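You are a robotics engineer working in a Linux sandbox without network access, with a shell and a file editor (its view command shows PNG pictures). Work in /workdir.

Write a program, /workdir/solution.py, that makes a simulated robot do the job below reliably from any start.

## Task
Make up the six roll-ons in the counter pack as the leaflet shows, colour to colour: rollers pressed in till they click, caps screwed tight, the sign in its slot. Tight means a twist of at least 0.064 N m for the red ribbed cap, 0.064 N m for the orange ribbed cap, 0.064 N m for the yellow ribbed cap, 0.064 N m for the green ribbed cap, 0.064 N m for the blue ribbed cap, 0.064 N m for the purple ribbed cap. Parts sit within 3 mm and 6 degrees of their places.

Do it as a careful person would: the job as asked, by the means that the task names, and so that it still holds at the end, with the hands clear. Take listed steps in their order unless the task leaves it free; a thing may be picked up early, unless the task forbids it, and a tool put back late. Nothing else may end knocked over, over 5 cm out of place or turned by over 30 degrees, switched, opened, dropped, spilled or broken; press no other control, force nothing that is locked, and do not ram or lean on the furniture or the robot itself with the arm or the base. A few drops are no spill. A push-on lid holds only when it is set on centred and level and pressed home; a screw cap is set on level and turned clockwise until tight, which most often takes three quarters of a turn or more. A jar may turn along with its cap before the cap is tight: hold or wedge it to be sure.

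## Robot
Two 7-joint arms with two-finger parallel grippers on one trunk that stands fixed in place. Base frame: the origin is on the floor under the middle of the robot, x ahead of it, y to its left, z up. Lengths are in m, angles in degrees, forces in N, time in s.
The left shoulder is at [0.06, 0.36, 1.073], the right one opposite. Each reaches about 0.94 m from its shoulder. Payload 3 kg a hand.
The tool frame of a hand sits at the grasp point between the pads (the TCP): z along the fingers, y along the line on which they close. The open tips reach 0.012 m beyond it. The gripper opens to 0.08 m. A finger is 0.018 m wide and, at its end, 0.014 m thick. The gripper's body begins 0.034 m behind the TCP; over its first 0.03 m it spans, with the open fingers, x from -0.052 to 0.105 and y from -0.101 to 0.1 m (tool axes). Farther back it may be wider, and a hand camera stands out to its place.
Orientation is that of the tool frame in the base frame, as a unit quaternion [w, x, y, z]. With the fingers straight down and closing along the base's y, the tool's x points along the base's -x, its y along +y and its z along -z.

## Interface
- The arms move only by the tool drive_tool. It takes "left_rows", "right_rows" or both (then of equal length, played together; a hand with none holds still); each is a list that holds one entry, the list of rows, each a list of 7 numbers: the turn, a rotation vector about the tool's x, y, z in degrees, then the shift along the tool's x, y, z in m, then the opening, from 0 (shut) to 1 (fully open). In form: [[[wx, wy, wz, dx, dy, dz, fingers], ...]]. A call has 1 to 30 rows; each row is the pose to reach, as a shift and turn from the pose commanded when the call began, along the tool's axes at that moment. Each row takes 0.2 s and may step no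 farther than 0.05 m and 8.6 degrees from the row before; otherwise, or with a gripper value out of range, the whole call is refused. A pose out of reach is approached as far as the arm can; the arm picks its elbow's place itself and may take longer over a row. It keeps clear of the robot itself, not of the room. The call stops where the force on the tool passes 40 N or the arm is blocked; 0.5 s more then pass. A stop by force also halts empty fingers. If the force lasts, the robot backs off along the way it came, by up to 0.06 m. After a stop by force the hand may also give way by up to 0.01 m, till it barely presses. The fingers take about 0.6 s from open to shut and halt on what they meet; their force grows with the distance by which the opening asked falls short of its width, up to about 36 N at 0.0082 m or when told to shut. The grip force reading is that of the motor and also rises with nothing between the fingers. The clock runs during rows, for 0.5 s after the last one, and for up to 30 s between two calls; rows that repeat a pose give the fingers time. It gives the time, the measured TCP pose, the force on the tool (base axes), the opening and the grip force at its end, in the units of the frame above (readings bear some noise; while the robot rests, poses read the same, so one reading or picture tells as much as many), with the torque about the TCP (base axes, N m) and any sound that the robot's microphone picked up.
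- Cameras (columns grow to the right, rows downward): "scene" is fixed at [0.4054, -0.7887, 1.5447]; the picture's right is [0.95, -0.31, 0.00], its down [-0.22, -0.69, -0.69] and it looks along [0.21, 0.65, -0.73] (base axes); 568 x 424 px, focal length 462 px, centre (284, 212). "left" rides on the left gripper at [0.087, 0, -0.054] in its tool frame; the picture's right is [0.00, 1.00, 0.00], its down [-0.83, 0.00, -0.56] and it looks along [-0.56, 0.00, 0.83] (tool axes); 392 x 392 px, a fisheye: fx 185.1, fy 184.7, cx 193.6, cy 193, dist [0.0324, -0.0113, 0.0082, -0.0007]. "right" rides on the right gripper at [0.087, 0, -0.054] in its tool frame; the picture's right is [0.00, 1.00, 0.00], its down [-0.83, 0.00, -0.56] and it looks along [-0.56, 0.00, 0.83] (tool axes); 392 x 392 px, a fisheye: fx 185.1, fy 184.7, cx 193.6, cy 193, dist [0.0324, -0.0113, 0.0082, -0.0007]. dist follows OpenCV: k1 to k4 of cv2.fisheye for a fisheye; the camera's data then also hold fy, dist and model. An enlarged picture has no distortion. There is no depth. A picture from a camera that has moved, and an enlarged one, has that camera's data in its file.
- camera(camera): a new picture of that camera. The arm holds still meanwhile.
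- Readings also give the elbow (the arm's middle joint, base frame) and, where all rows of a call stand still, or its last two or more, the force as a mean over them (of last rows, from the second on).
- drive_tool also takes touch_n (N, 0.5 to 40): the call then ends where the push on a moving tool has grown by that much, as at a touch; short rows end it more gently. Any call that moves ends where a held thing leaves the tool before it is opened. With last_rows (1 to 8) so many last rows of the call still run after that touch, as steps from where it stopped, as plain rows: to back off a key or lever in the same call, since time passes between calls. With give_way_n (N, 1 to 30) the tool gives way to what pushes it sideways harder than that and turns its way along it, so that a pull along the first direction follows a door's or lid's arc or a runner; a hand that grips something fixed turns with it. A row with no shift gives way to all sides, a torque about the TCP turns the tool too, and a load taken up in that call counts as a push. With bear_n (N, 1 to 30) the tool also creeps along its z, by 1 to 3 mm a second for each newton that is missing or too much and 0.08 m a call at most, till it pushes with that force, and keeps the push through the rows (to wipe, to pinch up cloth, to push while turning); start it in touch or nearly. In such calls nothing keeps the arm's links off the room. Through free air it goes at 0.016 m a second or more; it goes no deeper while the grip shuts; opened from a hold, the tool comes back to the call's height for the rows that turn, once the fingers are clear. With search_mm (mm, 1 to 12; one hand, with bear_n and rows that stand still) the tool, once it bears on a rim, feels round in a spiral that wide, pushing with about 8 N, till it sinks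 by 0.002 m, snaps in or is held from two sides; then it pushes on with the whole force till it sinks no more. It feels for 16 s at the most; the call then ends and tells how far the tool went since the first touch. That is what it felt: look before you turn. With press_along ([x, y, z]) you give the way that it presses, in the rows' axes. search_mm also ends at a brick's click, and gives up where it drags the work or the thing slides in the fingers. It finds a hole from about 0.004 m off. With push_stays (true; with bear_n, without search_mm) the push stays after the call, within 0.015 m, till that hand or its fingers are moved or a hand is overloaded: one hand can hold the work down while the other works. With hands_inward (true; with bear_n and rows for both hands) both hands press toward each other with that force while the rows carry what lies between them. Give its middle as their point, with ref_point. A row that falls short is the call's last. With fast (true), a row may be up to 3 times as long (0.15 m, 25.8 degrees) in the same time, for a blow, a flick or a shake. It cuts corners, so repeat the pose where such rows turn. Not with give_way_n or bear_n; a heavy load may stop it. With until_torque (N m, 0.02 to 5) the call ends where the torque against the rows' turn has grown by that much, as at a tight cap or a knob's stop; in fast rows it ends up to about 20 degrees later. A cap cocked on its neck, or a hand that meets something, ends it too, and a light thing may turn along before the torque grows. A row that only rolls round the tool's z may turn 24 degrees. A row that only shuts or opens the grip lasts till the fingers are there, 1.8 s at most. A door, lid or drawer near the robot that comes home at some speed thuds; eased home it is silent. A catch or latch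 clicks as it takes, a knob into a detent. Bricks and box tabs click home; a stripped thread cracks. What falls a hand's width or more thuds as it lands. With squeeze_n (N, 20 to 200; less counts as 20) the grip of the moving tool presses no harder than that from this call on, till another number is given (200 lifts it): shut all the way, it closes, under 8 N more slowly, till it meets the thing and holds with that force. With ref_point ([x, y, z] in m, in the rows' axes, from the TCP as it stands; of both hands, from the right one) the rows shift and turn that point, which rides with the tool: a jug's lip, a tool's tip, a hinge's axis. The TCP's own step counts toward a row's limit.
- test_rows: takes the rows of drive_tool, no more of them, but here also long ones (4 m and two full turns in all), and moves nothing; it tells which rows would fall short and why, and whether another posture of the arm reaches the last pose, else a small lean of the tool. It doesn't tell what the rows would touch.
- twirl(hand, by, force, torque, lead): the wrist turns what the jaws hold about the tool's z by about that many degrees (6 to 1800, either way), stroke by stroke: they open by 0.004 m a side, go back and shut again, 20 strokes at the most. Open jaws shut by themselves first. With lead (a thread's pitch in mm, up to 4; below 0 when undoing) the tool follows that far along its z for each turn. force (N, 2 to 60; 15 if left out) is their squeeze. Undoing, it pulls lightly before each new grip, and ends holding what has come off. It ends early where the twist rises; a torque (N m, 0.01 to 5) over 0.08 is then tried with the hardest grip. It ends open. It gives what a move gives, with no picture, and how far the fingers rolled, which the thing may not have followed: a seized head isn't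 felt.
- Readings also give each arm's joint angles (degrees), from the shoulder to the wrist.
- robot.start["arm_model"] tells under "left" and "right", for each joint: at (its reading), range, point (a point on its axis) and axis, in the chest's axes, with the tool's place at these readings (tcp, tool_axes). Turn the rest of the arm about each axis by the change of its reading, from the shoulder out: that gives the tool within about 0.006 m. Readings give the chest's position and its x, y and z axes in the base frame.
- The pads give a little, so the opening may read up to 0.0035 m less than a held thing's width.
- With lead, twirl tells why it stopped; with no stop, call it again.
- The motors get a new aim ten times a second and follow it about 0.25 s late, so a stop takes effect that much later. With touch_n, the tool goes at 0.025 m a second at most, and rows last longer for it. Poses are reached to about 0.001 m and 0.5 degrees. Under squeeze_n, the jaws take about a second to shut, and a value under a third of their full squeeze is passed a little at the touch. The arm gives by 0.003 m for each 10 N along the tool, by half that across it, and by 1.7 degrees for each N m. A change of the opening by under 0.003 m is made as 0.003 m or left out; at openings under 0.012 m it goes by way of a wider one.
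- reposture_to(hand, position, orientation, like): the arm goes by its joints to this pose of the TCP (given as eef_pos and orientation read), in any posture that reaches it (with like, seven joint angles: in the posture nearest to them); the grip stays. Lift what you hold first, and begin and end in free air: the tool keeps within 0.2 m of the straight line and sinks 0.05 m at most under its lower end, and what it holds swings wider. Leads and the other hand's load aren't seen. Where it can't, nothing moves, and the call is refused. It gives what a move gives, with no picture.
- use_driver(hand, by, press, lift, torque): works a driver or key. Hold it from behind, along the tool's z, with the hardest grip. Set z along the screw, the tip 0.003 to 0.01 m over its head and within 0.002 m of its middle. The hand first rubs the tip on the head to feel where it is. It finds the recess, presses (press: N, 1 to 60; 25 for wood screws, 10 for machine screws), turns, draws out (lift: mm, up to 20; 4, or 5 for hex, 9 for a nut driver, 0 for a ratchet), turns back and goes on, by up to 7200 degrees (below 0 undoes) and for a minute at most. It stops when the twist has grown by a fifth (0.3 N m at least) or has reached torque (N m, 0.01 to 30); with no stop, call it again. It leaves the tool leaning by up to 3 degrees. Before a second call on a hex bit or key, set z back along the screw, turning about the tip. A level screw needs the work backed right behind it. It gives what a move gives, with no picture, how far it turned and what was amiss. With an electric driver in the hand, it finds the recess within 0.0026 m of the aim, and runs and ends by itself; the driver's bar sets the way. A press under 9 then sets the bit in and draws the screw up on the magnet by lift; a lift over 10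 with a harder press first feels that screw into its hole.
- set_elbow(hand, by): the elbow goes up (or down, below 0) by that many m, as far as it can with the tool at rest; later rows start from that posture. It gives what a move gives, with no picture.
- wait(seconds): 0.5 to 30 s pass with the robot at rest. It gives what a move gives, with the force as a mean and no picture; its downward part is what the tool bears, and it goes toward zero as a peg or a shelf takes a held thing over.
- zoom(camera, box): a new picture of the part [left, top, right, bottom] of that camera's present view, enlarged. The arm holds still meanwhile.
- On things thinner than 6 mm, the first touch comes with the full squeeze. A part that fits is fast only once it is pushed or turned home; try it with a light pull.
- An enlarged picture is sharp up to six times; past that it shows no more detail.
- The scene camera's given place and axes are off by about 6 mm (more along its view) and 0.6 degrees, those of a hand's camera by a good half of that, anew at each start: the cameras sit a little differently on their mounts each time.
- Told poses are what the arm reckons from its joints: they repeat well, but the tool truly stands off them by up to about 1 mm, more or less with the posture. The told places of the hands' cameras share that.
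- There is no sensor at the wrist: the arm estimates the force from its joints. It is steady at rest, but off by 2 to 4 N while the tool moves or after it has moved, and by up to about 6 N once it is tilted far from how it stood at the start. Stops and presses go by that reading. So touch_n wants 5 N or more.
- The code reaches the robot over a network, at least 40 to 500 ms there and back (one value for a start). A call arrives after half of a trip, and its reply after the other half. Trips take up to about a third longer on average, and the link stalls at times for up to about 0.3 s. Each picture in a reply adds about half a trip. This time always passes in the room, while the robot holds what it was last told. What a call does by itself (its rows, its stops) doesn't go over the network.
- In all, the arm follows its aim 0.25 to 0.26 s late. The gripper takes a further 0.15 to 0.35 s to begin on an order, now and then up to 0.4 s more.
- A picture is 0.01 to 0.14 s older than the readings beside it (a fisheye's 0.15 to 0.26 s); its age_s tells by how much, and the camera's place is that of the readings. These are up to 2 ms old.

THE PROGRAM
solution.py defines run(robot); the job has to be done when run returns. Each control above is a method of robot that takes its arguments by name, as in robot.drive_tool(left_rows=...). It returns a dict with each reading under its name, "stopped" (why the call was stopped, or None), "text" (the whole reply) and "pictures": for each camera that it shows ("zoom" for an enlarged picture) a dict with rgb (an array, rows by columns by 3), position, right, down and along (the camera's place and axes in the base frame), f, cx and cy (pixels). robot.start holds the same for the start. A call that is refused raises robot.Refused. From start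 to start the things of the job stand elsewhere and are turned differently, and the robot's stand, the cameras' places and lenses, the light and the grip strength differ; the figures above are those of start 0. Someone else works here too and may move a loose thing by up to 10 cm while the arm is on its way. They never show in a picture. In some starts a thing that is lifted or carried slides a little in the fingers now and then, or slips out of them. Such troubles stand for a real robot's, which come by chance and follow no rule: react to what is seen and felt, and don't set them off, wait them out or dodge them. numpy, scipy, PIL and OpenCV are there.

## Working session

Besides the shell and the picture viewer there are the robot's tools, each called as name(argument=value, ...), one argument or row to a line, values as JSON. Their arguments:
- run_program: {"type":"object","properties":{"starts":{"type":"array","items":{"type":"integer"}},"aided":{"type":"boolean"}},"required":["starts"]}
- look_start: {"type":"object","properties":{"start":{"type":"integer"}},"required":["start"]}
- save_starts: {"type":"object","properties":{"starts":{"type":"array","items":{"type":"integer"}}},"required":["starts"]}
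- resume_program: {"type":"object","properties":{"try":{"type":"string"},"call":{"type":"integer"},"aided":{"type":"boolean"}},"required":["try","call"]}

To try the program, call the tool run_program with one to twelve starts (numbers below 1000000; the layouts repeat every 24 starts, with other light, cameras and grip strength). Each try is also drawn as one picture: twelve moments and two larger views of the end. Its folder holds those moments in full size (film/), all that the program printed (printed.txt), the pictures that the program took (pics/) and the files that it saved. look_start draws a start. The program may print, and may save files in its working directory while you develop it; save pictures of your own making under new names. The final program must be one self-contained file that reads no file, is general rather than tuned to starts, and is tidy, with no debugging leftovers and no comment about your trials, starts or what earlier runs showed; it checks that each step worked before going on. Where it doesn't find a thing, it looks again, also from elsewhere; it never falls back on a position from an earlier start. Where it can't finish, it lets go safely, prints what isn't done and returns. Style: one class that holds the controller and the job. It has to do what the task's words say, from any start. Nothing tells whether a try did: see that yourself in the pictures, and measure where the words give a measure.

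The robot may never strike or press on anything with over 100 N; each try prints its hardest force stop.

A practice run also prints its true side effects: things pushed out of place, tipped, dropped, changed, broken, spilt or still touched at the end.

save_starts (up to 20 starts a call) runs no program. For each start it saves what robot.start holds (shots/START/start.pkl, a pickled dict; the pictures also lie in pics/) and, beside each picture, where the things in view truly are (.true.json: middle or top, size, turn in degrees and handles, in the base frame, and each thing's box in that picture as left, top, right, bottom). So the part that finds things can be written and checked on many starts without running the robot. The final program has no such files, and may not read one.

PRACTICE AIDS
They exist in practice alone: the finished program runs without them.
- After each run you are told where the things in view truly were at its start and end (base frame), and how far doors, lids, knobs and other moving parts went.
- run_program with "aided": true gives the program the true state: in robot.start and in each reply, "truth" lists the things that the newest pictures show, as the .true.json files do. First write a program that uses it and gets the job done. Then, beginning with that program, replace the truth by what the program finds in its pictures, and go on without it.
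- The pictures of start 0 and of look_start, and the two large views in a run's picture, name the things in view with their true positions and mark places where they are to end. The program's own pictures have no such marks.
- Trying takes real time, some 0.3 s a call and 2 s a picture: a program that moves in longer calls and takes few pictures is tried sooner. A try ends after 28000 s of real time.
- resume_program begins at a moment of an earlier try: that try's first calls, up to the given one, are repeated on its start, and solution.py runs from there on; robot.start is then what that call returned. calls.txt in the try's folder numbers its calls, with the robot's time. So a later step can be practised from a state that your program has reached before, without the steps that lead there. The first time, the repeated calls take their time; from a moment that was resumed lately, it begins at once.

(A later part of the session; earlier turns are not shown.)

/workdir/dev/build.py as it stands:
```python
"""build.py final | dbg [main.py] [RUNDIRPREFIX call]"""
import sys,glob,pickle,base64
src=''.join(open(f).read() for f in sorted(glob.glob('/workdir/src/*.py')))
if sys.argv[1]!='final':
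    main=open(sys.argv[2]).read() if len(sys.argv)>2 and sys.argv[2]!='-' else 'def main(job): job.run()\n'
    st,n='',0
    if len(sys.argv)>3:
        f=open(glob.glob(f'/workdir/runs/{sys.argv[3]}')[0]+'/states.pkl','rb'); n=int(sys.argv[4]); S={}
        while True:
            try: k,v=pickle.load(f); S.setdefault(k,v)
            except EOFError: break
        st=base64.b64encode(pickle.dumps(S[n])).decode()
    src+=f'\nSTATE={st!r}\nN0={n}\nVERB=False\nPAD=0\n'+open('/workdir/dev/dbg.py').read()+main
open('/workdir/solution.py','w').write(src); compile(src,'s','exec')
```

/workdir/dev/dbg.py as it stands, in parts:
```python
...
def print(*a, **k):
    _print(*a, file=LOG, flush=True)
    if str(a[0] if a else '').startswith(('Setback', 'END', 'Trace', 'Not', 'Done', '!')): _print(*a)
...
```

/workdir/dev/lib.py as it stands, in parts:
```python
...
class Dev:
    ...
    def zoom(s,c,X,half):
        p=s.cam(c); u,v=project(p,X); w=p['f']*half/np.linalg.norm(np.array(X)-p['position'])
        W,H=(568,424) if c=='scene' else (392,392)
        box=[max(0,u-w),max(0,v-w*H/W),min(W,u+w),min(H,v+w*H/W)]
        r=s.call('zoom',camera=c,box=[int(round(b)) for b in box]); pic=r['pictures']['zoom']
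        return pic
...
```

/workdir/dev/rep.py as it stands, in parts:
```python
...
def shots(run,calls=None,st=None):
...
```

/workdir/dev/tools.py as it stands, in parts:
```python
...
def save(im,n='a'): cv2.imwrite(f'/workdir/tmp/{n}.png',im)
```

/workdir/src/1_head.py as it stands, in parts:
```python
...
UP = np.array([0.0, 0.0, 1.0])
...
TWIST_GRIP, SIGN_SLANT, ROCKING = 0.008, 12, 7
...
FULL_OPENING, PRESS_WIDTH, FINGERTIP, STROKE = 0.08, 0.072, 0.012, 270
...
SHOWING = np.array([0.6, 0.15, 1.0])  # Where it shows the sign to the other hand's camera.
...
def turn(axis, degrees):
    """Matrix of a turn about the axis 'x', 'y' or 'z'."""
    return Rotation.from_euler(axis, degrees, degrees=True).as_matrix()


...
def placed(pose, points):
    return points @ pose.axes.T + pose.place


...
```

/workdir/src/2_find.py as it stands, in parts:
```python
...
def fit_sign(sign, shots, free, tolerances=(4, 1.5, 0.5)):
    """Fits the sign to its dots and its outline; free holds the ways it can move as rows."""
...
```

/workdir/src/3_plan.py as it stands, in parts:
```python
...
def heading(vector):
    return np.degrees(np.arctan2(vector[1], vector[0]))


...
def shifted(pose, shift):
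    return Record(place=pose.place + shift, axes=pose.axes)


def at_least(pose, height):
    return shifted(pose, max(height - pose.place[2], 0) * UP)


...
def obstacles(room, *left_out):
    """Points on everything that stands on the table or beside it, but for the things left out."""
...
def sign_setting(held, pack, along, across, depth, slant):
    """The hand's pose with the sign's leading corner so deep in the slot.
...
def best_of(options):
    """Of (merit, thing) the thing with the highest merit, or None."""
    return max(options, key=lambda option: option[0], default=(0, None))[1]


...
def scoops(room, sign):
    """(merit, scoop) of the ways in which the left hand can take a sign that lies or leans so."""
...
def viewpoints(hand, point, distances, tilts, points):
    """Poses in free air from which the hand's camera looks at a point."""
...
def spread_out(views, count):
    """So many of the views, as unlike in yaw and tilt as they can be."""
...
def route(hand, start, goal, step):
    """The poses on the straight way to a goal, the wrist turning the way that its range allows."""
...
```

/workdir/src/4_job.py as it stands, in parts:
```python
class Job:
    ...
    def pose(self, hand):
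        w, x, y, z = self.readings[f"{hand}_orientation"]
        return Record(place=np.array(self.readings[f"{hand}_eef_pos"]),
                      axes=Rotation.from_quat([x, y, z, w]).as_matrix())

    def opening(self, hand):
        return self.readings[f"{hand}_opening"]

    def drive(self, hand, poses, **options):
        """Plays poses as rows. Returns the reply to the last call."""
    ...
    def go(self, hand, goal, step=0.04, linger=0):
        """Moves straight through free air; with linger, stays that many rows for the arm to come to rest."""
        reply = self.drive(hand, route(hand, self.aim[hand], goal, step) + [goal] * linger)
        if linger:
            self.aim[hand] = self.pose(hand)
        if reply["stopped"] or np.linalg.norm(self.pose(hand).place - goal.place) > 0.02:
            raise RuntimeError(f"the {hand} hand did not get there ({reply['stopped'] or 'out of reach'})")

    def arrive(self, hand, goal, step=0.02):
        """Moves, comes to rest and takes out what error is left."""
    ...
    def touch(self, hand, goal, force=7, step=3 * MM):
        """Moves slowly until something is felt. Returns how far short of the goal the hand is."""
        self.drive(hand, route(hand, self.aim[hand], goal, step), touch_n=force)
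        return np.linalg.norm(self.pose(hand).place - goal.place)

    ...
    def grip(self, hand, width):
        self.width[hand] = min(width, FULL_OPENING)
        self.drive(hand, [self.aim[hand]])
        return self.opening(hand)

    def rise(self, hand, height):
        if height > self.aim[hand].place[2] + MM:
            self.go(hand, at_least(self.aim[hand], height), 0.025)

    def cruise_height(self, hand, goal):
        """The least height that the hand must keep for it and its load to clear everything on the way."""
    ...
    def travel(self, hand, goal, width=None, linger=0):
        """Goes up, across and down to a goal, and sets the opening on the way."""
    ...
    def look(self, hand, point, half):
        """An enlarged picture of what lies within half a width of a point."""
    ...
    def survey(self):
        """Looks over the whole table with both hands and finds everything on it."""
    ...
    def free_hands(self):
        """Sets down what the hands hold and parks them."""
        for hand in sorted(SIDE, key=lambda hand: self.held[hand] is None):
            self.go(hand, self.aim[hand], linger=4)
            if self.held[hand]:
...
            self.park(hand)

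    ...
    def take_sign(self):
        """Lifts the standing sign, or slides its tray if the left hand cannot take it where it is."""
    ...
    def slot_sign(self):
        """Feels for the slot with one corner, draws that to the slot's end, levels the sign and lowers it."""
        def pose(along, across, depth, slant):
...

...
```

```bash
cd /workdir && cat > dev/m_sign.py <<'EOF'
def true_sign(job):
    T = [t for t in job.robot.truth if 'sign' in t['name']]
    return T[0] if T else None
def tell(job, what, sign):
    t = true_sign(job)
    if sign is None: print('!', what, 'none; true', t and (np.array(t['centre']) * 1e3, t['tilt'], t['yaw'])); return
    print('!' * LOUD + '  ' + what, sign.place * 1e3, 'lean %.0f top to %.0f' % (np.degrees(np.arccos(sign.axes[2, 2])), heading(sign.axes[:, 2])), 'err', t and (np.array(t['centre']) - sign.place) * 1e3, t and t['tilt'])
def wrap(name, after):
    inner = getattr(Dbg, name)
    def f(s, *a):
        try: return inner(s, *a)
        finally: after(s, *a)
    setattr(Dbg, name, f)
def held_sign(s):
    h, t = s.held['left'], s.pose('left'); return h and Record(place=placed(t, h.place), axes=t.axes @ h.axes)
WATCH = [False]
wrap('survey', lambda s: WATCH[0] and tell(s, 'surveyed', s.room.sign))
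wrap('inspect_sign', lambda s, *a: tell(s, 'inspected', s.room.sign))
wrap('gauge_sign', lambda s: (tell(s, 'gauged', held_sign(s)), s.held['left'] and print('!' * LOUD + '  in hand', s.held['left'].place * 1e3, s.held['left'].axes[:, 2].round(2))))
wrap('scoop_sign', lambda s, w: print('!' * LOUD + '  scooped edge', w.edge, 'lean %.0f' % np.degrees(np.arccos(-w.pose.axes[2, 2])), 'plan', w.held.place * 1e3, 'held', bool(s.held['left'])))
def drop(job, share):
    held = job.held['left']
    goal = sign_setting(held, job.room.pack, 0, 0, -0.02, 0); goal = at_least(shifted(goal, 0.05 * UP), 0.885)
    if np.linalg.norm(job.aim['left'].place - SHOWING) < .05:
        job.travel('left', carry_start[0])
    carry_start[0] = job.aim['left']
    height = job.cruise_height('left', goal); job.rise('left', height)
    way = route('left', job.aim['left'], at_least(goal, height), 0.01)
    job.go('left', way[min(int(share * len(way)), len(way) - 1)])
    if share > 1: job.go('left', sign_setting(held, job.room.pack, -.005, 0, -.005, SIGN_SLANT) if share > 1.5 else goal)
    job.held['left'] = None; job.grip('left', 0.012); job.drive('left', [job.aim['left']] * 5); job.rise('left', 1.0)
carry_start = [None]
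def recover(job, final):
    for _ in range(3):
        try:
            job.setbacks = 0; job.free_hands(); job.survey()
            for _ in range(8):
                if job.sign_in or (job.held['left'] and not final): return True
                job.slot_sign() if job.held['left'] else job.take_sign()
        except (RuntimeError, job.robot.Refused) as e: print('Setback', job.robot.n, e)
def drops(job, shares, until=1e9):
    WATCH[0] = True
    while not job.held['left']: job.take_sign()
    for i, share in enumerate(shares):
        final = i == len(shares) - 1 or job.robot.t > until
        drop(job, share); print('! DROP', share, job.robot.n); t = job.robot.t
        ok = recover(job, final); print('! ->', 'ok' if ok else 'FAILED', 'in %.0f s' % (job.robot.t - t), 'slotted' * job.sign_in)
        if not ok or job.sign_in: return
EOF
(cat dev/m_sign.py; echo "LOUD=1
def main(job): drops(job,[0.15])") > tmp/m.py && python3 dev/build.py dbg tmp/m.py 053_start48 470
```

```text
(no output)
```

resume_program(
  try="053_start48",
  call=470,
  aided=true,
)

```text
start 48: the program ran to its end; ended at 1406 s after 253 calls; force stops 0; side effects: none; picture: runs/056_start48/film.png
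truly, at the start (base frame, m): counter pack middle [0.683, -0.067, 0.755], turned 71.0 degrees; red slim bottle middle [0.76, 0.17, 0.756], turned 178.0 degrees; orange slim bottle middle [0.611, 0.29, 0.778], turned -165.0 degrees; yellow slim bottle middle [0.762, 0.332, 0.778], turned 135.0 degrees; green slim bottle middle [0.608, 0.369, 0.778], turned 92.0 degrees; blue slim bottle middle [0.546, 0.139, 0.772], turned 137.0 degrees; purple slim bottle middle [0.721, 0.117, 0.757], turned -21.0 degrees; black sign middle [0.813, 0.259, 0.805], turned -89.0 degrees; roller plug middle [0.594, -0.321, 0.753], turned 84.0 degrees; red ribbed cap middle [0.579, -0.463, 0.756], turned -164.0 degrees; roller plug middle [0.826, -0.223, 0.747], turned 122.0 degrees; orange ribbed cap middle [0.731, -0.475, 0.757], turned -111.0 degrees; roller plug middle [0.545, -0.249, 0.747], turned 64.0 degrees; yellow ribbed cap middle [0.659, -0.223, 0.75], turned 170.0 degrees; roller plug middle [0.676, -0.274, 0.753], turned -108.0 degrees; green ribbed cap middle [0.811, -0.517, 0.75], turned 95.0 degrees
truly, at the end (base frame, m): counter pack middle [0.652, -0.041, 0.755], turned 73.0 degrees; red slim bottle middle [0.62, -0.095, 0.778], turned -102.0 degrees; orange slim bottle middle [0.639, -0.037, 0.778], turned 47.0 degrees; yellow slim bottle middle [0.657, 0.023, 0.778], turned -14.0 degrees; green slim bottle middle [0.668, -0.111, 0.778], turned -57.0 degrees; blue slim bottle middle [0.687, -0.052, 0.778], turned -12.0 degrees; purple slim bottle middle [0.705, 0.008, 0.778], turned -115.0 degrees; black sign middle [0.84, 0.146, 0.758], turned -121.0 degrees; roller plug middle [0.594, -0.321, 0.753], turned 84.0 degrees; red ribbed cap middle [0.579, -0.463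, 0.756], turned -164.0 degrees; roller plug middle [0.826, -0.223, 0.747], turned 122.0 degrees; orange ribbed cap middle [0.731, -0.475, 0.757], turned -111.0 degrees; roller plug middle [0.545, -0.249, 0.747], turned 64.0 degrees; yellow ribbed cap middle [0.659, -0.223, 0.75], turned 170.0 degrees; roller plug middle [0.676, -0.274, 0.753], turned -108.0 degrees; green ribbed cap middle [0.811, -0.517, 0.75], turned 95.0 degrees
!  inspected [813.5 258.6 805.5] lean 2 top to 1 err [ 0.5  0.4 -0.5] 4
! DROP 0.15 490
!  surveyed [818.6 164.4 763.4] lean 99 top to -31 err [-0.6  0.6 -0.4] 97
!  inspected [818.9 164.2 763.1] lean 99 top to -31 err [-0.9  0.8 -0.1] 97
!  scooped edge 2 lean 32 plan [-30.    0.   43.5] held False
Setback 568 the grip on the sign reads 0.0 mm
!  surveyed [825.9 156.3 761.4] lean 104 top to -34 err [ 0.1  0.7 -0.4] 103
!  inspected [826.2 155.9 761.2] lean 103 top to -34 err [-0.2  1.1 -0.2] 103
!  scooped edge 2 lean 35 plan [15.  -0.  43.5] held False
Setback 645 the grip on the sign reads 0.0 mm
!  surveyed [832.3 151.1 759.5] lean 105 top to -32 err [-0.3 -0.1  0.5] 103
!  inspected [832.6 150.9 759.5] lean 104 top to -32 err [-0.6  0.1  0.5] 103
!  scooped edge 2 lean 26 plan [30.  -0.  43.5] held False
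Setback 723 the grip on the sign reads 0.0 mm
! -> FAILED in 397 s 
END 723 calls t 1405.8 cpu 89 done 6 fast 6 sign False
```

```bash
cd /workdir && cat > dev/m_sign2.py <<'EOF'
def seed(job):
    job.robot.camera(camera='scene'); t = true_sign(job); c = np.array(t['centre']); fits = []
    job.room.sign = Record(place=c, axes=turn('z', t['yaw']) @ turn('x', -90))
    views = spread_out(list(viewpoints('left', c, (0.3,), (15, 30), obstacles(job.room))), 2); shots = []
    for v in views: job.travel('left', v.pose, FULL_OPENING, linger=8); shots.append(job.look('left', c, .11))
    for flip, s in product((0, 180), (t['tilt'],)):
        fits.append(fit_sign(Record(place=c, axes=turn('z', t['yaw'] + flip) @ turn('x', -s)), shots, np.eye(6)))
    job.room.sign, q = max(fits, key=lambda f: f[1]); tell(job, 'seeded q%.2f' % q, job.room.sign)
def state(job, tag):
    t = true_sign(job); p = job.pose('left')
    print('!', tag, 'tcp', p.place * 1e3, 'op %.0f' % (job.opening('left') * 1e3), 'F', np.array(job.readings['left_force']), 'sign', np.array(t['centre']) * 1e3, t['tilt'], t['yaw'])
EOF
(cat dev/m_sign.py dev/m_sign2.py; cat <<'EOF'
LOUD=1
def main(job):
    job.take_sign(); drop(job, .15); seed(job)
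    way = best_of(scoops(job.room, job.room.sign)); start, under, *arc = way.path
    print('!', way.edge, way.pose.axes[:, 2].round(2), under.place * 1e3)
    job.travel('left', start, FULL_OPENING); job.arrive('left', start); state(job, 'start')
    job.touch('left', under); state(job, 'under')
    job.look('left', job.pose('left').place, .08)
    for i, p in enumerate(arc[:5]):
        a = job.aim['left']
        job.drive('left', route('left', a, p, .004)); state(job, i)
        if i < 2: job.look('left', job.pose('left').place, .08)
EOF
) > tmp/m.py && python3 dev/build.py dbg tmp/m.py 053_start48 470
```

```text
(no output)
```

resume_program(
  try="053_start48",
  call=470,
  aided=true,
)

```text
start 48: the program ran to its end; ended at 1048 s after 39 calls; force stops 0; side effects: none; picture: runs/057_start48/film.png
truly, at the start (base frame, m): counter pack middle [0.683, -0.067, 0.755], turned 71.0 degrees; red slim bottle middle [0.76, 0.17, 0.756], turned 178.0 degrees; orange slim bottle middle [0.611, 0.29, 0.778], turned -165.0 degrees; yellow slim bottle middle [0.762, 0.332, 0.778], turned 135.0 degrees; green slim bottle middle [0.608, 0.369, 0.778], turned 92.0 degrees; blue slim bottle middle [0.546, 0.139, 0.772], turned 137.0 degrees; purple slim bottle middle [0.721, 0.117, 0.757], turned -21.0 degrees; black sign middle [0.813, 0.259, 0.805], turned -89.0 degrees; roller plug middle [0.594, -0.321, 0.753], turned 84.0 degrees; red ribbed cap middle [0.579, -0.463, 0.756], turned -164.0 degrees; roller plug middle [0.826, -0.223, 0.747], turned 122.0 degrees; orange ribbed cap middle [0.731, -0.475, 0.757], turned -111.0 degrees; roller plug middle [0.545, -0.249, 0.747], turned 64.0 degrees; yellow ribbed cap middle [0.659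, -0.223, 0.75], turned 170.0 degrees; roller plug middle [0.676, -0.274, 0.753], turned -108.0 degrees; green ribbed cap middle [0.811, -0.517, 0.75], turned 95.0 degrees
truly, at the end (base frame, m): counter pack middle [0.652, -0.041, 0.755], turned 73.0 degrees; red slim bottle middle [0.62, -0.095, 0.778], turned -102.0 degrees; orange slim bottle middle [0.639, -0.037, 0.778], turned 47.0 degrees; yellow slim bottle middle [0.657, 0.023, 0.778], turned -14.0 degrees; green slim bottle middle [0.668, -0.111, 0.778], turned -57.0 degrees; blue slim bottle middle [0.687, -0.052, 0.778], turned -12.0 degrees; purple slim bottle middle [0.705, 0.008, 0.778], turned -115.0 degrees; black sign middle [0.727, 0.211, 0.769], turned -101.0 degrees; roller plug middle [0.594, -0.321, 0.753], turned 84.0 degrees; red ribbed cap middle [0.579, -0.463, 0.756], turned -164.0 degrees; roller plug middle [0.826, -0.223, 0.747], turned 122.0 degrees; orange ribbed cap middle [0.731, -0.475, 0.757], turned -111.0 degrees; roller plug middle [0.545, -0.249, 0.747], turned 64.0 degrees; yellow ribbed cap middle [0.659, -0.223, 0.75], turned 170.0 degrees; roller plug middle [0.676, -0.274, 0.753], turned -108.0 degrees; green ribbed cap middle [0.811, -0.517, 0.75], turned 95.0 degrees
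!  inspected [813.7 258.7 805.5] lean 3 top to 1 err [ 0.3  0.3 -0.5] 4
!  seeded q0.85 [724.8 207.8 769.8] lean 89 top to 168 err [ 1.2  0.2 -0.8] 90
! 3 [ 0.1  0.6 -0.8] [745.3 156.3 790.8]
! start tcp [741.2 134.1 824.3] op 80 F [-1.9 -0.2  0.4] sign [726. 208. 769.] 90 -102.0
! under tcp [745.1 156.5 790.5] op 80 F [-2.2  0.   0. ] sign [726. 208. 769.] 90 -102.0
! 0 tcp [746.5 157.9 813.6] op 80 F [-2.2  0.6 -2. ] sign [727. 211. 769.] 90 -101.0
! 1 tcp [747.4 162.5 836. ] op 80 F [-1.7 -0.4 -1.7] sign [727. 211. 769.] 90 -101.0
! 2 tcp [750.2 171.6 857.2] op 80 F [-1.4 -0.8 -1.8] sign [727. 211. 769.] 90 -101.0
! 3 tcp [753.  182.9 878.1] op 80 F [-2.8 -0.6 -0.9] sign [727. 211. 769.] 90 -101.0
! 4 tcp [756.4 197.  895.8] op 80 F [-1.6 -0.1 -2.3] sign [727. 211. 769.] 90 -101.0
END 509 calls t 1048.1 cpu 4 done 6 fast 6 sign False
```

```bash
cd /workdir && cat > dev/last.py <<'EOF'
import sys,glob
from PIL import Image
d=sorted(glob.glob('/workdir/runs/*'))[-1] if len(sys.argv)<3 else glob.glob('/workdir/runs/'+sys.argv[2])[0]
fs=sorted(glob.glob(d+'/pics/*zoom.png'),key=lambda f:int(f.split('/')[-1].split('_')[0]))[-int(sys.argv[1]):]
o=Image.new('RGB',(392*min(len(fs),4),392*((len(fs)+3)//4)))
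for i,f in enumerate(fs): o.paste(Image.open(f).convert('RGB').resize((392,392)),(392*(i%4),392*(i//4)))
o.save('/workdir/tmp/a.png'); print(d,[f.split('/')[-1][:4] for f in fs])
EOF
python3 dev/last.py 4
```

```text
/workdir/runs/057_start48 ['544_', '551_', '553_', '555_']
```

View /workdir/tmp/a.png

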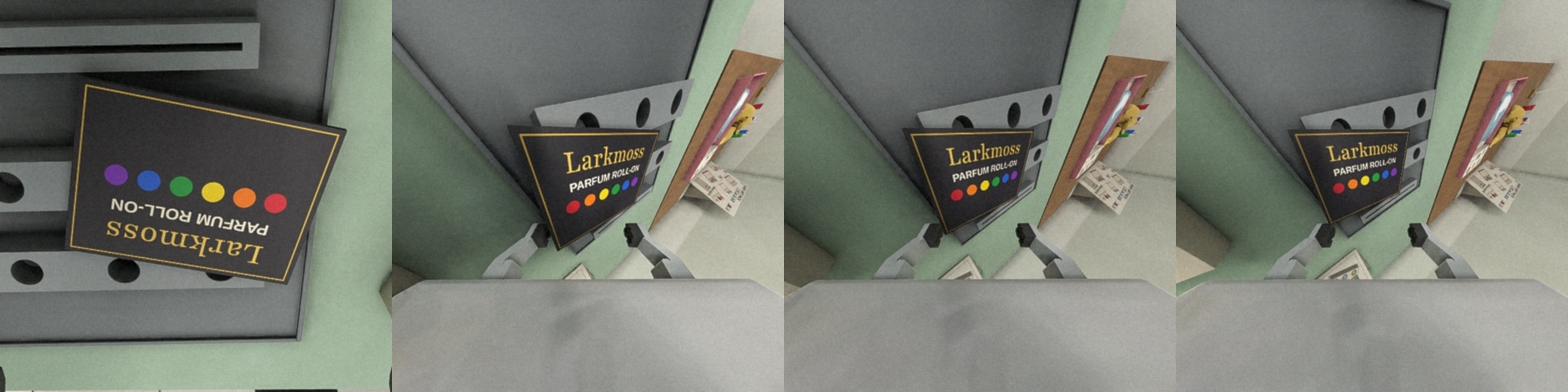

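```bash
cd /workdir && ls && wc -l src/* tmp/solution_054.py
```

```text
dev
pics
runs
shots
solution.py
src
start0
tmp
   353 src/1_head.py
   305 src/2_find.py
   616 src/3_plan.py
   841 src/4_job.py
  1939 tmp/solution_054.py
  4054 total
```

```bash
cd /workdir && diff tmp/src_054/3_plan.py src/3_plan.py; cat dev/m_sign.py dev/m_sign2.py
```

```text
274,282c274,284
< def sign_grasp(room):
<     """The left hand's best hold on the top of the sign, near one end, from which it also reaches the slot."""
<     options, points = [], obstacles(room, room.sign)
<     for yaw, end, facing in lattice((0, 180), (1, -1), (1, -1)):
<         pose, home = (Record(place=placed(sign, np.array([0.03 * end, 0, SIGN_HALF[2] - 0.014])),
<                              axes=sign.axes @ tool_axes(yaw)) for sign in (room.sign, straightened(room.sign)))
<         held = Record(kind="sign", colour=None, place=local(pose, room.sign.place), end=end * facing,
<                       axes=pose.axes.T @ room.sign.axes @ np.diag([facing, facing, 1]), pose=pose, home=home)
<         stations = [pose] + [sign_setting(held, room.pack, 0, 0, 0, slant) for slant in (0, SIGN_SLANT)]
---
> def sign_in_hand(pose, sign):
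>     """The sign in the tool's frame, centred between the fingers; its leading end is the one nearer to them."""
>     return Record(kind="sign", colour=None, place=local(pose, sign.place) * [1, 0, 1], axes=pose.axes.T @ sign.axes,
>                   end=np.copysign(1, local(sign, pose.place)[0]))
> 
> 
> def slotting_holds(pose, sign, pack):
>     """(merit, the sign in the hand) for each of its faces that the left hand can bring to the front of the pack."""
>     for facing in (1, -1):
>         held = sign_in_hand(pose, altered(sign, axes=sign.axes @ np.diag([facing, facing, 1])))
>         stations = [pose] + [sign_setting(held, pack, 0, 0, 0, slant) for slant in (0, SIGN_SLANT)]
284,285c286,291
<         if merit > 0.15 and clearance("left", pose, 0.016, points) > 4 * MM:
<             options.append((merit + facing, held))
---
>         if merit > 0.15:
>             yield merit + facing, held
> 
> 
> def best_of(options):
>     """Of (merit, thing) the thing with the highest merit, or None."""
286a293,381
> 
> 
> def sign_grasp(room):
>     """The left hand's best hold on the top of the standing sign, near one end, from which it also reaches the slot."""
>     options, points = [], obstacles(room, room.sign)
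>     for yaw, end in lattice((0, 180), (1, -1)):
>         pose, upright = (Record(place=placed(sign, np.array([0.03 * end, 0, SIGN_HALF[2] - 0.014])),
>                                 axes=sign.axes @ tool_axes(yaw)) for sign in (room.sign, straightened(room.sign)))
>         if clearance("left", pose, 0.016, points) > 4 * MM:
>             options += [(merit, Record(pose=pose, upright=upright, held=held))
>                         for merit, held in slotting_holds(pose, room.sign, room.pack)]
>     return best_of(options)
> 
> 
> def scoop(sign, edge, offset, slant, depth, yaw):
>     """How the open hand takes a fallen sign by an edge, counted in quarter turns from the top one.
> 
>     One finger goes so deep under the edge, at a slant, and raises it till the sign lies along the fingers.
>     """
>     normal, outward = np.copysign(1, sign.axes[2, 1]) * sign.axes[:, 1], sign.axes @ turn("y", 90 * edge) @ UP
>     flat = np.column_stack([np.cross(normal, outward), normal, outward])
>     half, raised = abs(outward @ sign.axes) @ SIGN_HALF, flat @ turn("x", -slant)
>     hinge, aside = sign.place + flat @ [offset, 0, -half], FULL_OPENING / 2 - 4 * MM
> 
>     def station(angle, aside, depth):
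>         place = hinge + flat @ turn("x", -angle) @ (2 * half * UP) + raised @ [0, aside, FINGERTIP - depth]
>         return Record(place=place, axes=raised @ tool_axes(yaw))
> 
>     arc = [station(angle, aside, depth) for angle in np.linspace(0, 1.1 * slant, 8)]
>     path = [station(0, aside, depth - 0.04), *arc, station(1.1 * slant, aside, 0.026)]
>     pose = station(slant, 0, 0.026)
>     lifted = Record(place=hinge + raised @ [-offset, 0, half], axes=raised @ flat.T @ sign.axes)
>     return Record(edge=edge, path=path, pose=pose, held=sign_in_hand(pose, lifted))
> 
> 
> def scoops(room, sign):
>     """(merit, scoop) of the ways in which the left hand can take a sign that lies or leans so."""
>     brink = lattice([room.front], np.arange(*room.sides, 4 * MM), TABLE - np.array([0, 6, 12]) * MM)
>     points = np.vstack([obstacles(room, room.sign), brink])
>     points = points[np.linalg.norm(points - sign.place, axis=1) < 0.45]
> 
>     def room_left(pose):
>         corners = placed(pose, hand_corners(FULL_OPENING))
>         floor = floor_under(room, corners)
>         above = (corners[..., 2] - floor)[(corners[..., 0] > room.front) | (floor > TABLE)].min(initial=1)
>         return min(above, clearance("left", pose, FULL_OPENING, points, hollow=True))
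> 
>     for edge, offset, yaw in product(range(4), (0.03, -0.03, 0.015, -0.015, 0, 0.045, -0.045, 0.06, -0.06), (0, 180)):
>         for slant, depth in product((0, 15, 30, 42, 50, 56, 62), (13 * MM, 10 * MM, 7 * MM)):
>             way = scoop(sign, edge, offset, slant, depth, yaw)
>             if way.pose.axes[2, 2] > -0.66 or abs(offset) > SIGN_HALF[2 * (edge % 2)] - 0.01:
>                 continue
>             comfort = min(ease("left", pose) for pose in way.path[::3] + [way.pose])
>             if comfort > 0.15 and all(room_left(pose) > 2 * MM for pose in (way.path[1], *way.path[::3], way.pose)):
>                 merit = comfort + depth / (6 * MM) - slant / 20 - abs(abs(offset) - 0.025) / 0.03
>                 yield merit + 3 * (edge == 0) - discredit(way.pose.place, way.pose.axes, room.failures), way
>                 break
> 
> 
> def laying(room, held):
>     """The scoop that, run backward, lays the held sign across the empty racks with its top edge free to be taken."""
>     tray, options = room.trays["left"], []
>     for x, y, yaw in lattice((-0.035, -0.02), (0, 0.025, -0.025), range(0, 360, 90)):
>         sign = Record(place=placed(tray, np.array([x, y, FITTINGS["left"][0][3] + SIGN_HALF[1]])),
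>                       axes=tray.axes @ turn("z", yaw) @ turn("x", -90))
>         ways = list(scoops(room, sign))
>         then = max((merit for merit, way in ways if way.edge == 0), default=-9)
>         options += [(merit + 2 * then - 100 * abs(way.held.place[0] - held.place[0]), way)
>                     for merit, way in ways if way.held.axes[:, 2] @ held.axes[:, 2] > 0.8]
>     return best_of(options)
> 
> 
> def sign_slide(room):
>     """The hold and the shift that take a lying sign on its way to jut over the table's front edge, or None."""
>     sign, points = room.sign, obstacles(room, room.sign)
>     normal = np.copysign(1, sign.axes[2, 1]) * sign.axes[:, 1]
>     flat, half = level_pose(*sign.place[:2], heading(sign.axes[:, 0]), 0), SIGN_HALF[::2]
>     in_way = points[(points - sign.place) @ normal > MM]
>     holds = [(abs(pitch) / 15, Record(place=sign.place + 0.022 * UP, axes=tool_axes(yaw, pitch)), 0)
>              for yaw, pitch in lattice(range(0, 360, 30), (0, -15, -30))]
>     forward = np.array([room.front + 0.03 - sign.place[0], 0, 0])
>     for y in sorted(np.arange(-30, 31) / 100, key=abs):
>         aside = np.array([0, y, 0])
>         for first, then in ((aside + forward, 0 * forward), (aside, forward)):
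>             if is_free(flat, half, first, in_way) and is_free(shifted(flat, first), half, then, in_way):
>                 shift = first / max(np.linalg.norm(first) / LONGEST_WIPE, 1)
>                 hold = best_hold(holds, shift, points, points)
>                 if hold and np.linalg.norm(shift) > 5 * MM:
>                     return hold, shift
def true_sign(job):
    T = [t for t in job.robot.truth if 'sign' in t['name']]
    return T[0] if T else None
def tell(job, what, sign):
    t = true_sign(job)
    if sign is None: print('!', what, 'none; true', t and (np.array(t['centre']) * 1e3, t['tilt'], t['yaw'])); return
    print('!' * LOUD + '  ' + what, sign.place * 1e3, 'lean %.0f top to %.0f' % (np.degrees(np.arccos(sign.axes[2, 2])), heading(sign.axes[:, 2])), 'err', t and (np.array(t['centre']) - sign.place) * 1e3, t and t['tilt'])
def wrap(name, after):
    inner = getattr(Dbg, name)
    def f(s, *a):
        try: return inner(s, *a)
        finally: after(s, *a)
    setattr(Dbg, name, f)
def held_sign(s):
    h, t = s.held['left'], s.pose('left'); return h and Record(place=placed(t, h.place), axes=t.axes @ h.axes)
WATCH = [False]
wrap('survey', lambda s: WATCH[0] and tell(s, 'surveyed', s.room.sign))
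wrap('inspect_sign', lambda s, *a: tell(s, 'inspected', s.room.sign))
wrap('gauge_sign', lambda s: (tell(s, 'gauged', held_sign(s)), s.held['left'] and print('!' * LOUD + '  in hand', s.held['left'].place * 1e3, s.held['left'].axes[:, 2].round(2))))
wrap('scoop_sign', lambda s, w: print('!' * LOUD + '  scooped edge', w.edge, 'lean %.0f' % np.degrees(np.arccos(-w.pose.axes[2, 2])), 'plan', w.held.place * 1e3, 'held', bool(s.held['left'])))
def drop(job, share):
    held = job.held['left']
    goal = sign_setting(held, job.room.pack, 0, 0, -0.02, 0); goal = at_least(shifted(goal, 0.05 * UP), 0.885)
    if np.linalg.norm(job.aim['left'].place - SHOWING) < .05:
        job.travel('left', carry_start[0])
    carry_start[0] = job.aim['left']
    height = job.cruise_height('left', goal); job.rise('left', height)
    way = route('left', job.aim['left'], at_least(goal, height), 0.01)
    job.go('left', way[min(int(share * len(way)), len(way) - 1)])
    if share > 1: job.go('left', sign_setting(held, job.room.pack, -.005, 0, -.005, SIGN_SLANT) if share > 1.5 else goal)
    job.held['left'] = None; job.grip('left', 0.012); job.drive('left', [job.aim['left']] * 5); job.rise('left', 1.0)
carry_start = [None]
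def recover(job, final):
    for _ in range(3):
        try:
            job.setbacks = 0; job.free_hands(); job.survey()
            for _ in range(8):
                if job.sign_in or (job.held['left'] and not final): return True
                job.slot_sign() if job.held['left'] else job.take_sign()
        except (RuntimeError, job.robot.Refused) as e: print('Setback', job.robot.n, e)
def drops(job, shares, until=1e9):
    WATCH[0] = True
    while not job.held['left']: job.take_sign()
    for i, share in enumerate(shares):
        final = i == len(shares) - 1 or job.robot.t > until
        drop(job, share); print('! DROP', share, job.robot.n); t = job.robot.t
        ok = recover(job, final); print('! ->', 'ok' if ok else 'FAILED', 'in %.0f s' % (job.robot.t - t), 'slotted' * job.sign_in)
        if not ok or job.sign_in: return
def seed(job):
    job.robot.camera(camera='scene'); t = true_sign(job); c = np.array(t['centre']); fits = []
    job.room.sign = Record(place=c, axes=turn('z', t['yaw']) @ turn('x', -90))
    views = spread_out(list(viewpoints('left', c, (0.3,), (15, 30), obstacles(job.room))), 2); shots = []
    for v in views: job.travel('left', v.pose, FULL_OPENING, linger=8); shots.append(job.look('left', c, .11))
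    for flip, s in product((0, 180), (t['tilt'],)):
        fits.append(fit_sign(Record(place=c, axes=turn('z', t['yaw'] + flip) @ turn('x', -s)), shots, np.eye(6)))
    job.room.sign, q = max(fits, key=lambda f: f[1]); tell(job, 'seeded q%.2f' % q, job.room.sign)
def state(job, tag):
    t = true_sign(job); p = job.pose('left')
    print('!', tag, 'tcp', p.place * 1e3, 'op %.0f' % (job.opening('left') * 1e3), 'F', np.array(job.readings['left_force']), 'sign', np.array(t['centre']) * 1e3, t['tilt'], t['yaw'])
```

```bash
cd /workdir && diff tmp/src_054/4_job.py src/4_job.py; diff tmp/src_054/2_find.py src/2_find.py; diff tmp/src_054/1_head.py src/1_head.py
```

```text
184a185,186
>         if room.sign is None:
>             room.sign, self.sign_in = find_fallen_sign(shots), False
419,426c421,434
<     def put_sign_back(self):
<         """Stands the held sign in its holder on the tray."""
<         home = self.held["left"].home
<         self.travel("left", at_least(home, 0.9))
<         self.arrive("left", shifted(home, 0.025 * UP))
<         self.touch("left", home)
<         self.release("left", 6 * MM)
<         self.rise("left", home.place[2] + 0.04)
---
>     def lay_sign_down(self):
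>         """Lays the held sign across the racks of the left tray."""
>         held = self.held["left"]
>         way = laying(self.room, held)
>         if way is None:
>             raise RuntimeError("there is no room to lay the sign down")
>         pose = shifted(way.pose, (way.held.place - held.place)[2] * way.pose.axes[:, 2])
>         self.take_turn("left")
>         self.travel("left", shifted(pose, 0.02 * UP), linger=4)
>         self.touch("left", pose, 6)
>         self.release("left")
>         self.width["left"] = FULL_OPENING
>         for station in way.path[::-1]:
>             self.go("left", station, 0.01)
433c441
<                 self.put_sign_back() if self.held[hand].kind == "sign" else self.set_down(hand)
---
>                 self.lay_sign_down() if self.held[hand].kind == "sign" else self.set_down(hand)
678c686
<         """Lifts the sign out of its holder, or slides its tray if the left hand cannot take it where it is."""
---
>         """Lifts the standing sign, or slides its tray if the left hand cannot take it where it is."""
680a689,691
>         if self.room.sign.axes[2, 2] < 0.97:
>             self.recover_sign()
>             return
685a697,712
>         self.inspect_sign((45, 60), SIGN_PLAY)
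>         grasp = sign_grasp(self.room)
>         if grasp is None:
>             raise RuntimeError("the sign is not where it can be taken")
>         back = -grasp.pose.axes[:, 2]
>         self.travel("left", shifted(grasp.pose, 0.04 * back), 0.016)
>         self.arrive("left", shifted(grasp.pose, 0.035 * back))
>         if self.touch("left", grasp.pose) > 4 * MM:
>             raise RuntimeError("the fingers met the sign's edge")
>         self.close_on("left", grasp.held, 0.7, 5)
>         self.go("left", grasp.upright, 2 * MM)
>         self.go("left", shifted(grasp.upright, 0.03 * UP), 3 * MM)
>         self.room.sign = None
> 
>     def inspect_sign(self, tilts, free):
>         """Takes a close look at the sign from two sides and corrects its pose in the ways that are free."""
689c716
<         views = [view for view in viewpoints("left", room.sign.place, (0.3,), (45, 60), obstacles(room))
---
>         views = [view for view in viewpoints("left", room.sign.place, (0.3,), tilts, obstacles(room))
694,706c721,771
<         room.sign, quality = fit_sign(room.sign, shots, SIGN_PLAY)
<         held = sign_grasp(room)
<         if quality < 0.5 or held is None:
<             raise RuntimeError("the sign is not where it can be taken")
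<         back = -held.pose.axes[:, 2]
<         self.travel("left", shifted(held.pose, 0.04 * back), 0.016)
<         self.arrive("left", shifted(held.pose, 0.035 * back))
<         if self.touch("left", held.pose) > 4 * MM:
<             raise RuntimeError("the fingers met the sign's edge")
<         self.close_on("left", held, 0.7, 5)
<         self.go("left", held.home, 2 * MM)
<         self.go("left", shifted(held.home, 0.03 * UP), 3 * MM)
<         room.sign = None
---
>         room.sign, quality = fit_sign(room.sign, shots, free)
>         if quality < 0.5:
>             raise RuntimeError("the sign is not where it was")
> 
>     def recover_sign(self):
>         """Takes up a fallen sign by its top edge, or gets it to where that can be done."""
>         self.inspect_sign((15, 30, 45), np.eye(6))
>         way = best_of(scoops(self.room, self.room.sign))
>         if way:
>             self.attempt(self.scoop_sign, way)
>             self.gauge_sign()
>             if way.edge == 0:
>                 return
>             self.lay_sign_down()
>         else:
>             slide = sign_slide(self.room)
>             if slide is None:
>                 raise RuntimeError("there is no way to get under the sign")
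>             self.wipe(*slide)
>         self.survey()
> 
>     def scoop_sign(self, way):
>         """Raises an edge of the sign on one finger, shuts the fingers on it and lifts it."""
>         start, under, *arc = way.path
>         self.travel("left", start, FULL_OPENING)
>         self.arrive("left", start)
>         if self.touch("left", under) > 3 * MM:
>             raise RuntimeError("the fingers met something beside the sign")
>         if self.drive("left", arc)["stopped"]:
>             raise RuntimeError("the sign is caught")
>         self.width["left"] = 0.016
>         self.go("left", way.pose, 0.01)
>         self.close_on("left", way.held, 0.7, 5)
>         self.room.sign = None
>         self.rise("left", way.pose.place[2] + 0.03)
> 
>     def gauge_sign(self):
>         """Shows the held sign to the right hand's camera, to learn how it sits in the fingers."""
>         held, shots = self.held["left"], []
>         self.travel("left", Record(place=SHOWING, axes=tool_axes(0)), linger=8)
>         tool = self.pose("left")
>         sign = Record(place=placed(tool, held.place), axes=tool.axes @ held.axes)
>         for x in (-0.14, 0.14):
>             self.go("right", camera_pose(sign.place + [x, -0.3, 0.16], sign.place), linger=8)
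>             shots.append(self.look("right", sign.place, 0.12))
>         self.park("right")
>         sign, quality = fit_sign(sign, shots, np.eye(6)[[0, 1, 2, 4]], (10, 4, 1.5, 0.5))
>         if quality < 0.5:
>             raise RuntimeError("the sign is not seen in the fingers")
>         found = best_of(slotting_holds(tool, sign, self.room.pack)) or sign_in_hand(tool, sign)
>         self.held["left"] = altered(found, grip=held.grip)
710,711d774
<         held = self.held["left"]
< 
713c776
<             return sign_setting(held, self.room.pack, along * MM, across * MM, depth * MM, slant)
---
>             return sign_setting(self.held["left"], self.room.pack, along * MM, across * MM, depth * MM, slant)
725c788
<         for overlap in (2, 4):
---
>         for overlap in (2, 3, 4):
731a795
>                     self.survey()
732a797
>             self.gauge_sign()
750c815
<         return parts + ["sign"] * (not self.sign_in or self.room.sign is None)
---
>         return parts + ["sign"] * (not self.sign_in)
761,763c826
<                 if self.sign_in:
<                     self.survey()
<                     self.return_trays()
---
>                 self.return_trays()
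91a92,108
> def find_fallen_sign(shots):
>     """The sign wherever it lies or leans, from the row of its dots, or None."""
>     marks = np.vstack([SIGN_DOTS, SIGN_DOTS + np.outer([1, -1] * 3, [0, 0.013, 0])])
>     rows, fits = [], []
>     for height in np.arange(0.745, 0.85, 0.012):
>         plan = plan_view(shots, height)
>         plan = cv2.GaussianBlur(np.dstack([plan[..., :6], plan[..., BLACK] + plan[..., GREY]]), (0, 0), 1.5)
>         score, pose = match(plan, marks, np.minimum(range(12), 6), np.arange(0.5, 1.02, 0.007),
>                             np.arange(-0.6, 0.7, 0.007), np.arange(-180, 180, 8))
>         rows.append((score, *pose, height))
>     for (_, x, y, yaw, height), lean in product(sorted(rows)[-3:], range(15, 170, 25)):
>         sign = Record(place=np.array([x, y, height]), axes=turn("z", yaw) @ turn("x", -lean))
>         fits.append(fit_sign(sign, showing(shots, sign.place), np.eye(6)))
>     sign, quality = max(fits, key=lambda fit: fit[1])
>     return sign if quality > 0.4 else None
> 
> 
80a81
> SHOWING = np.array([0.6, 0.15, 1.0])  # Where it shows the sign to the other hand's camera.
```

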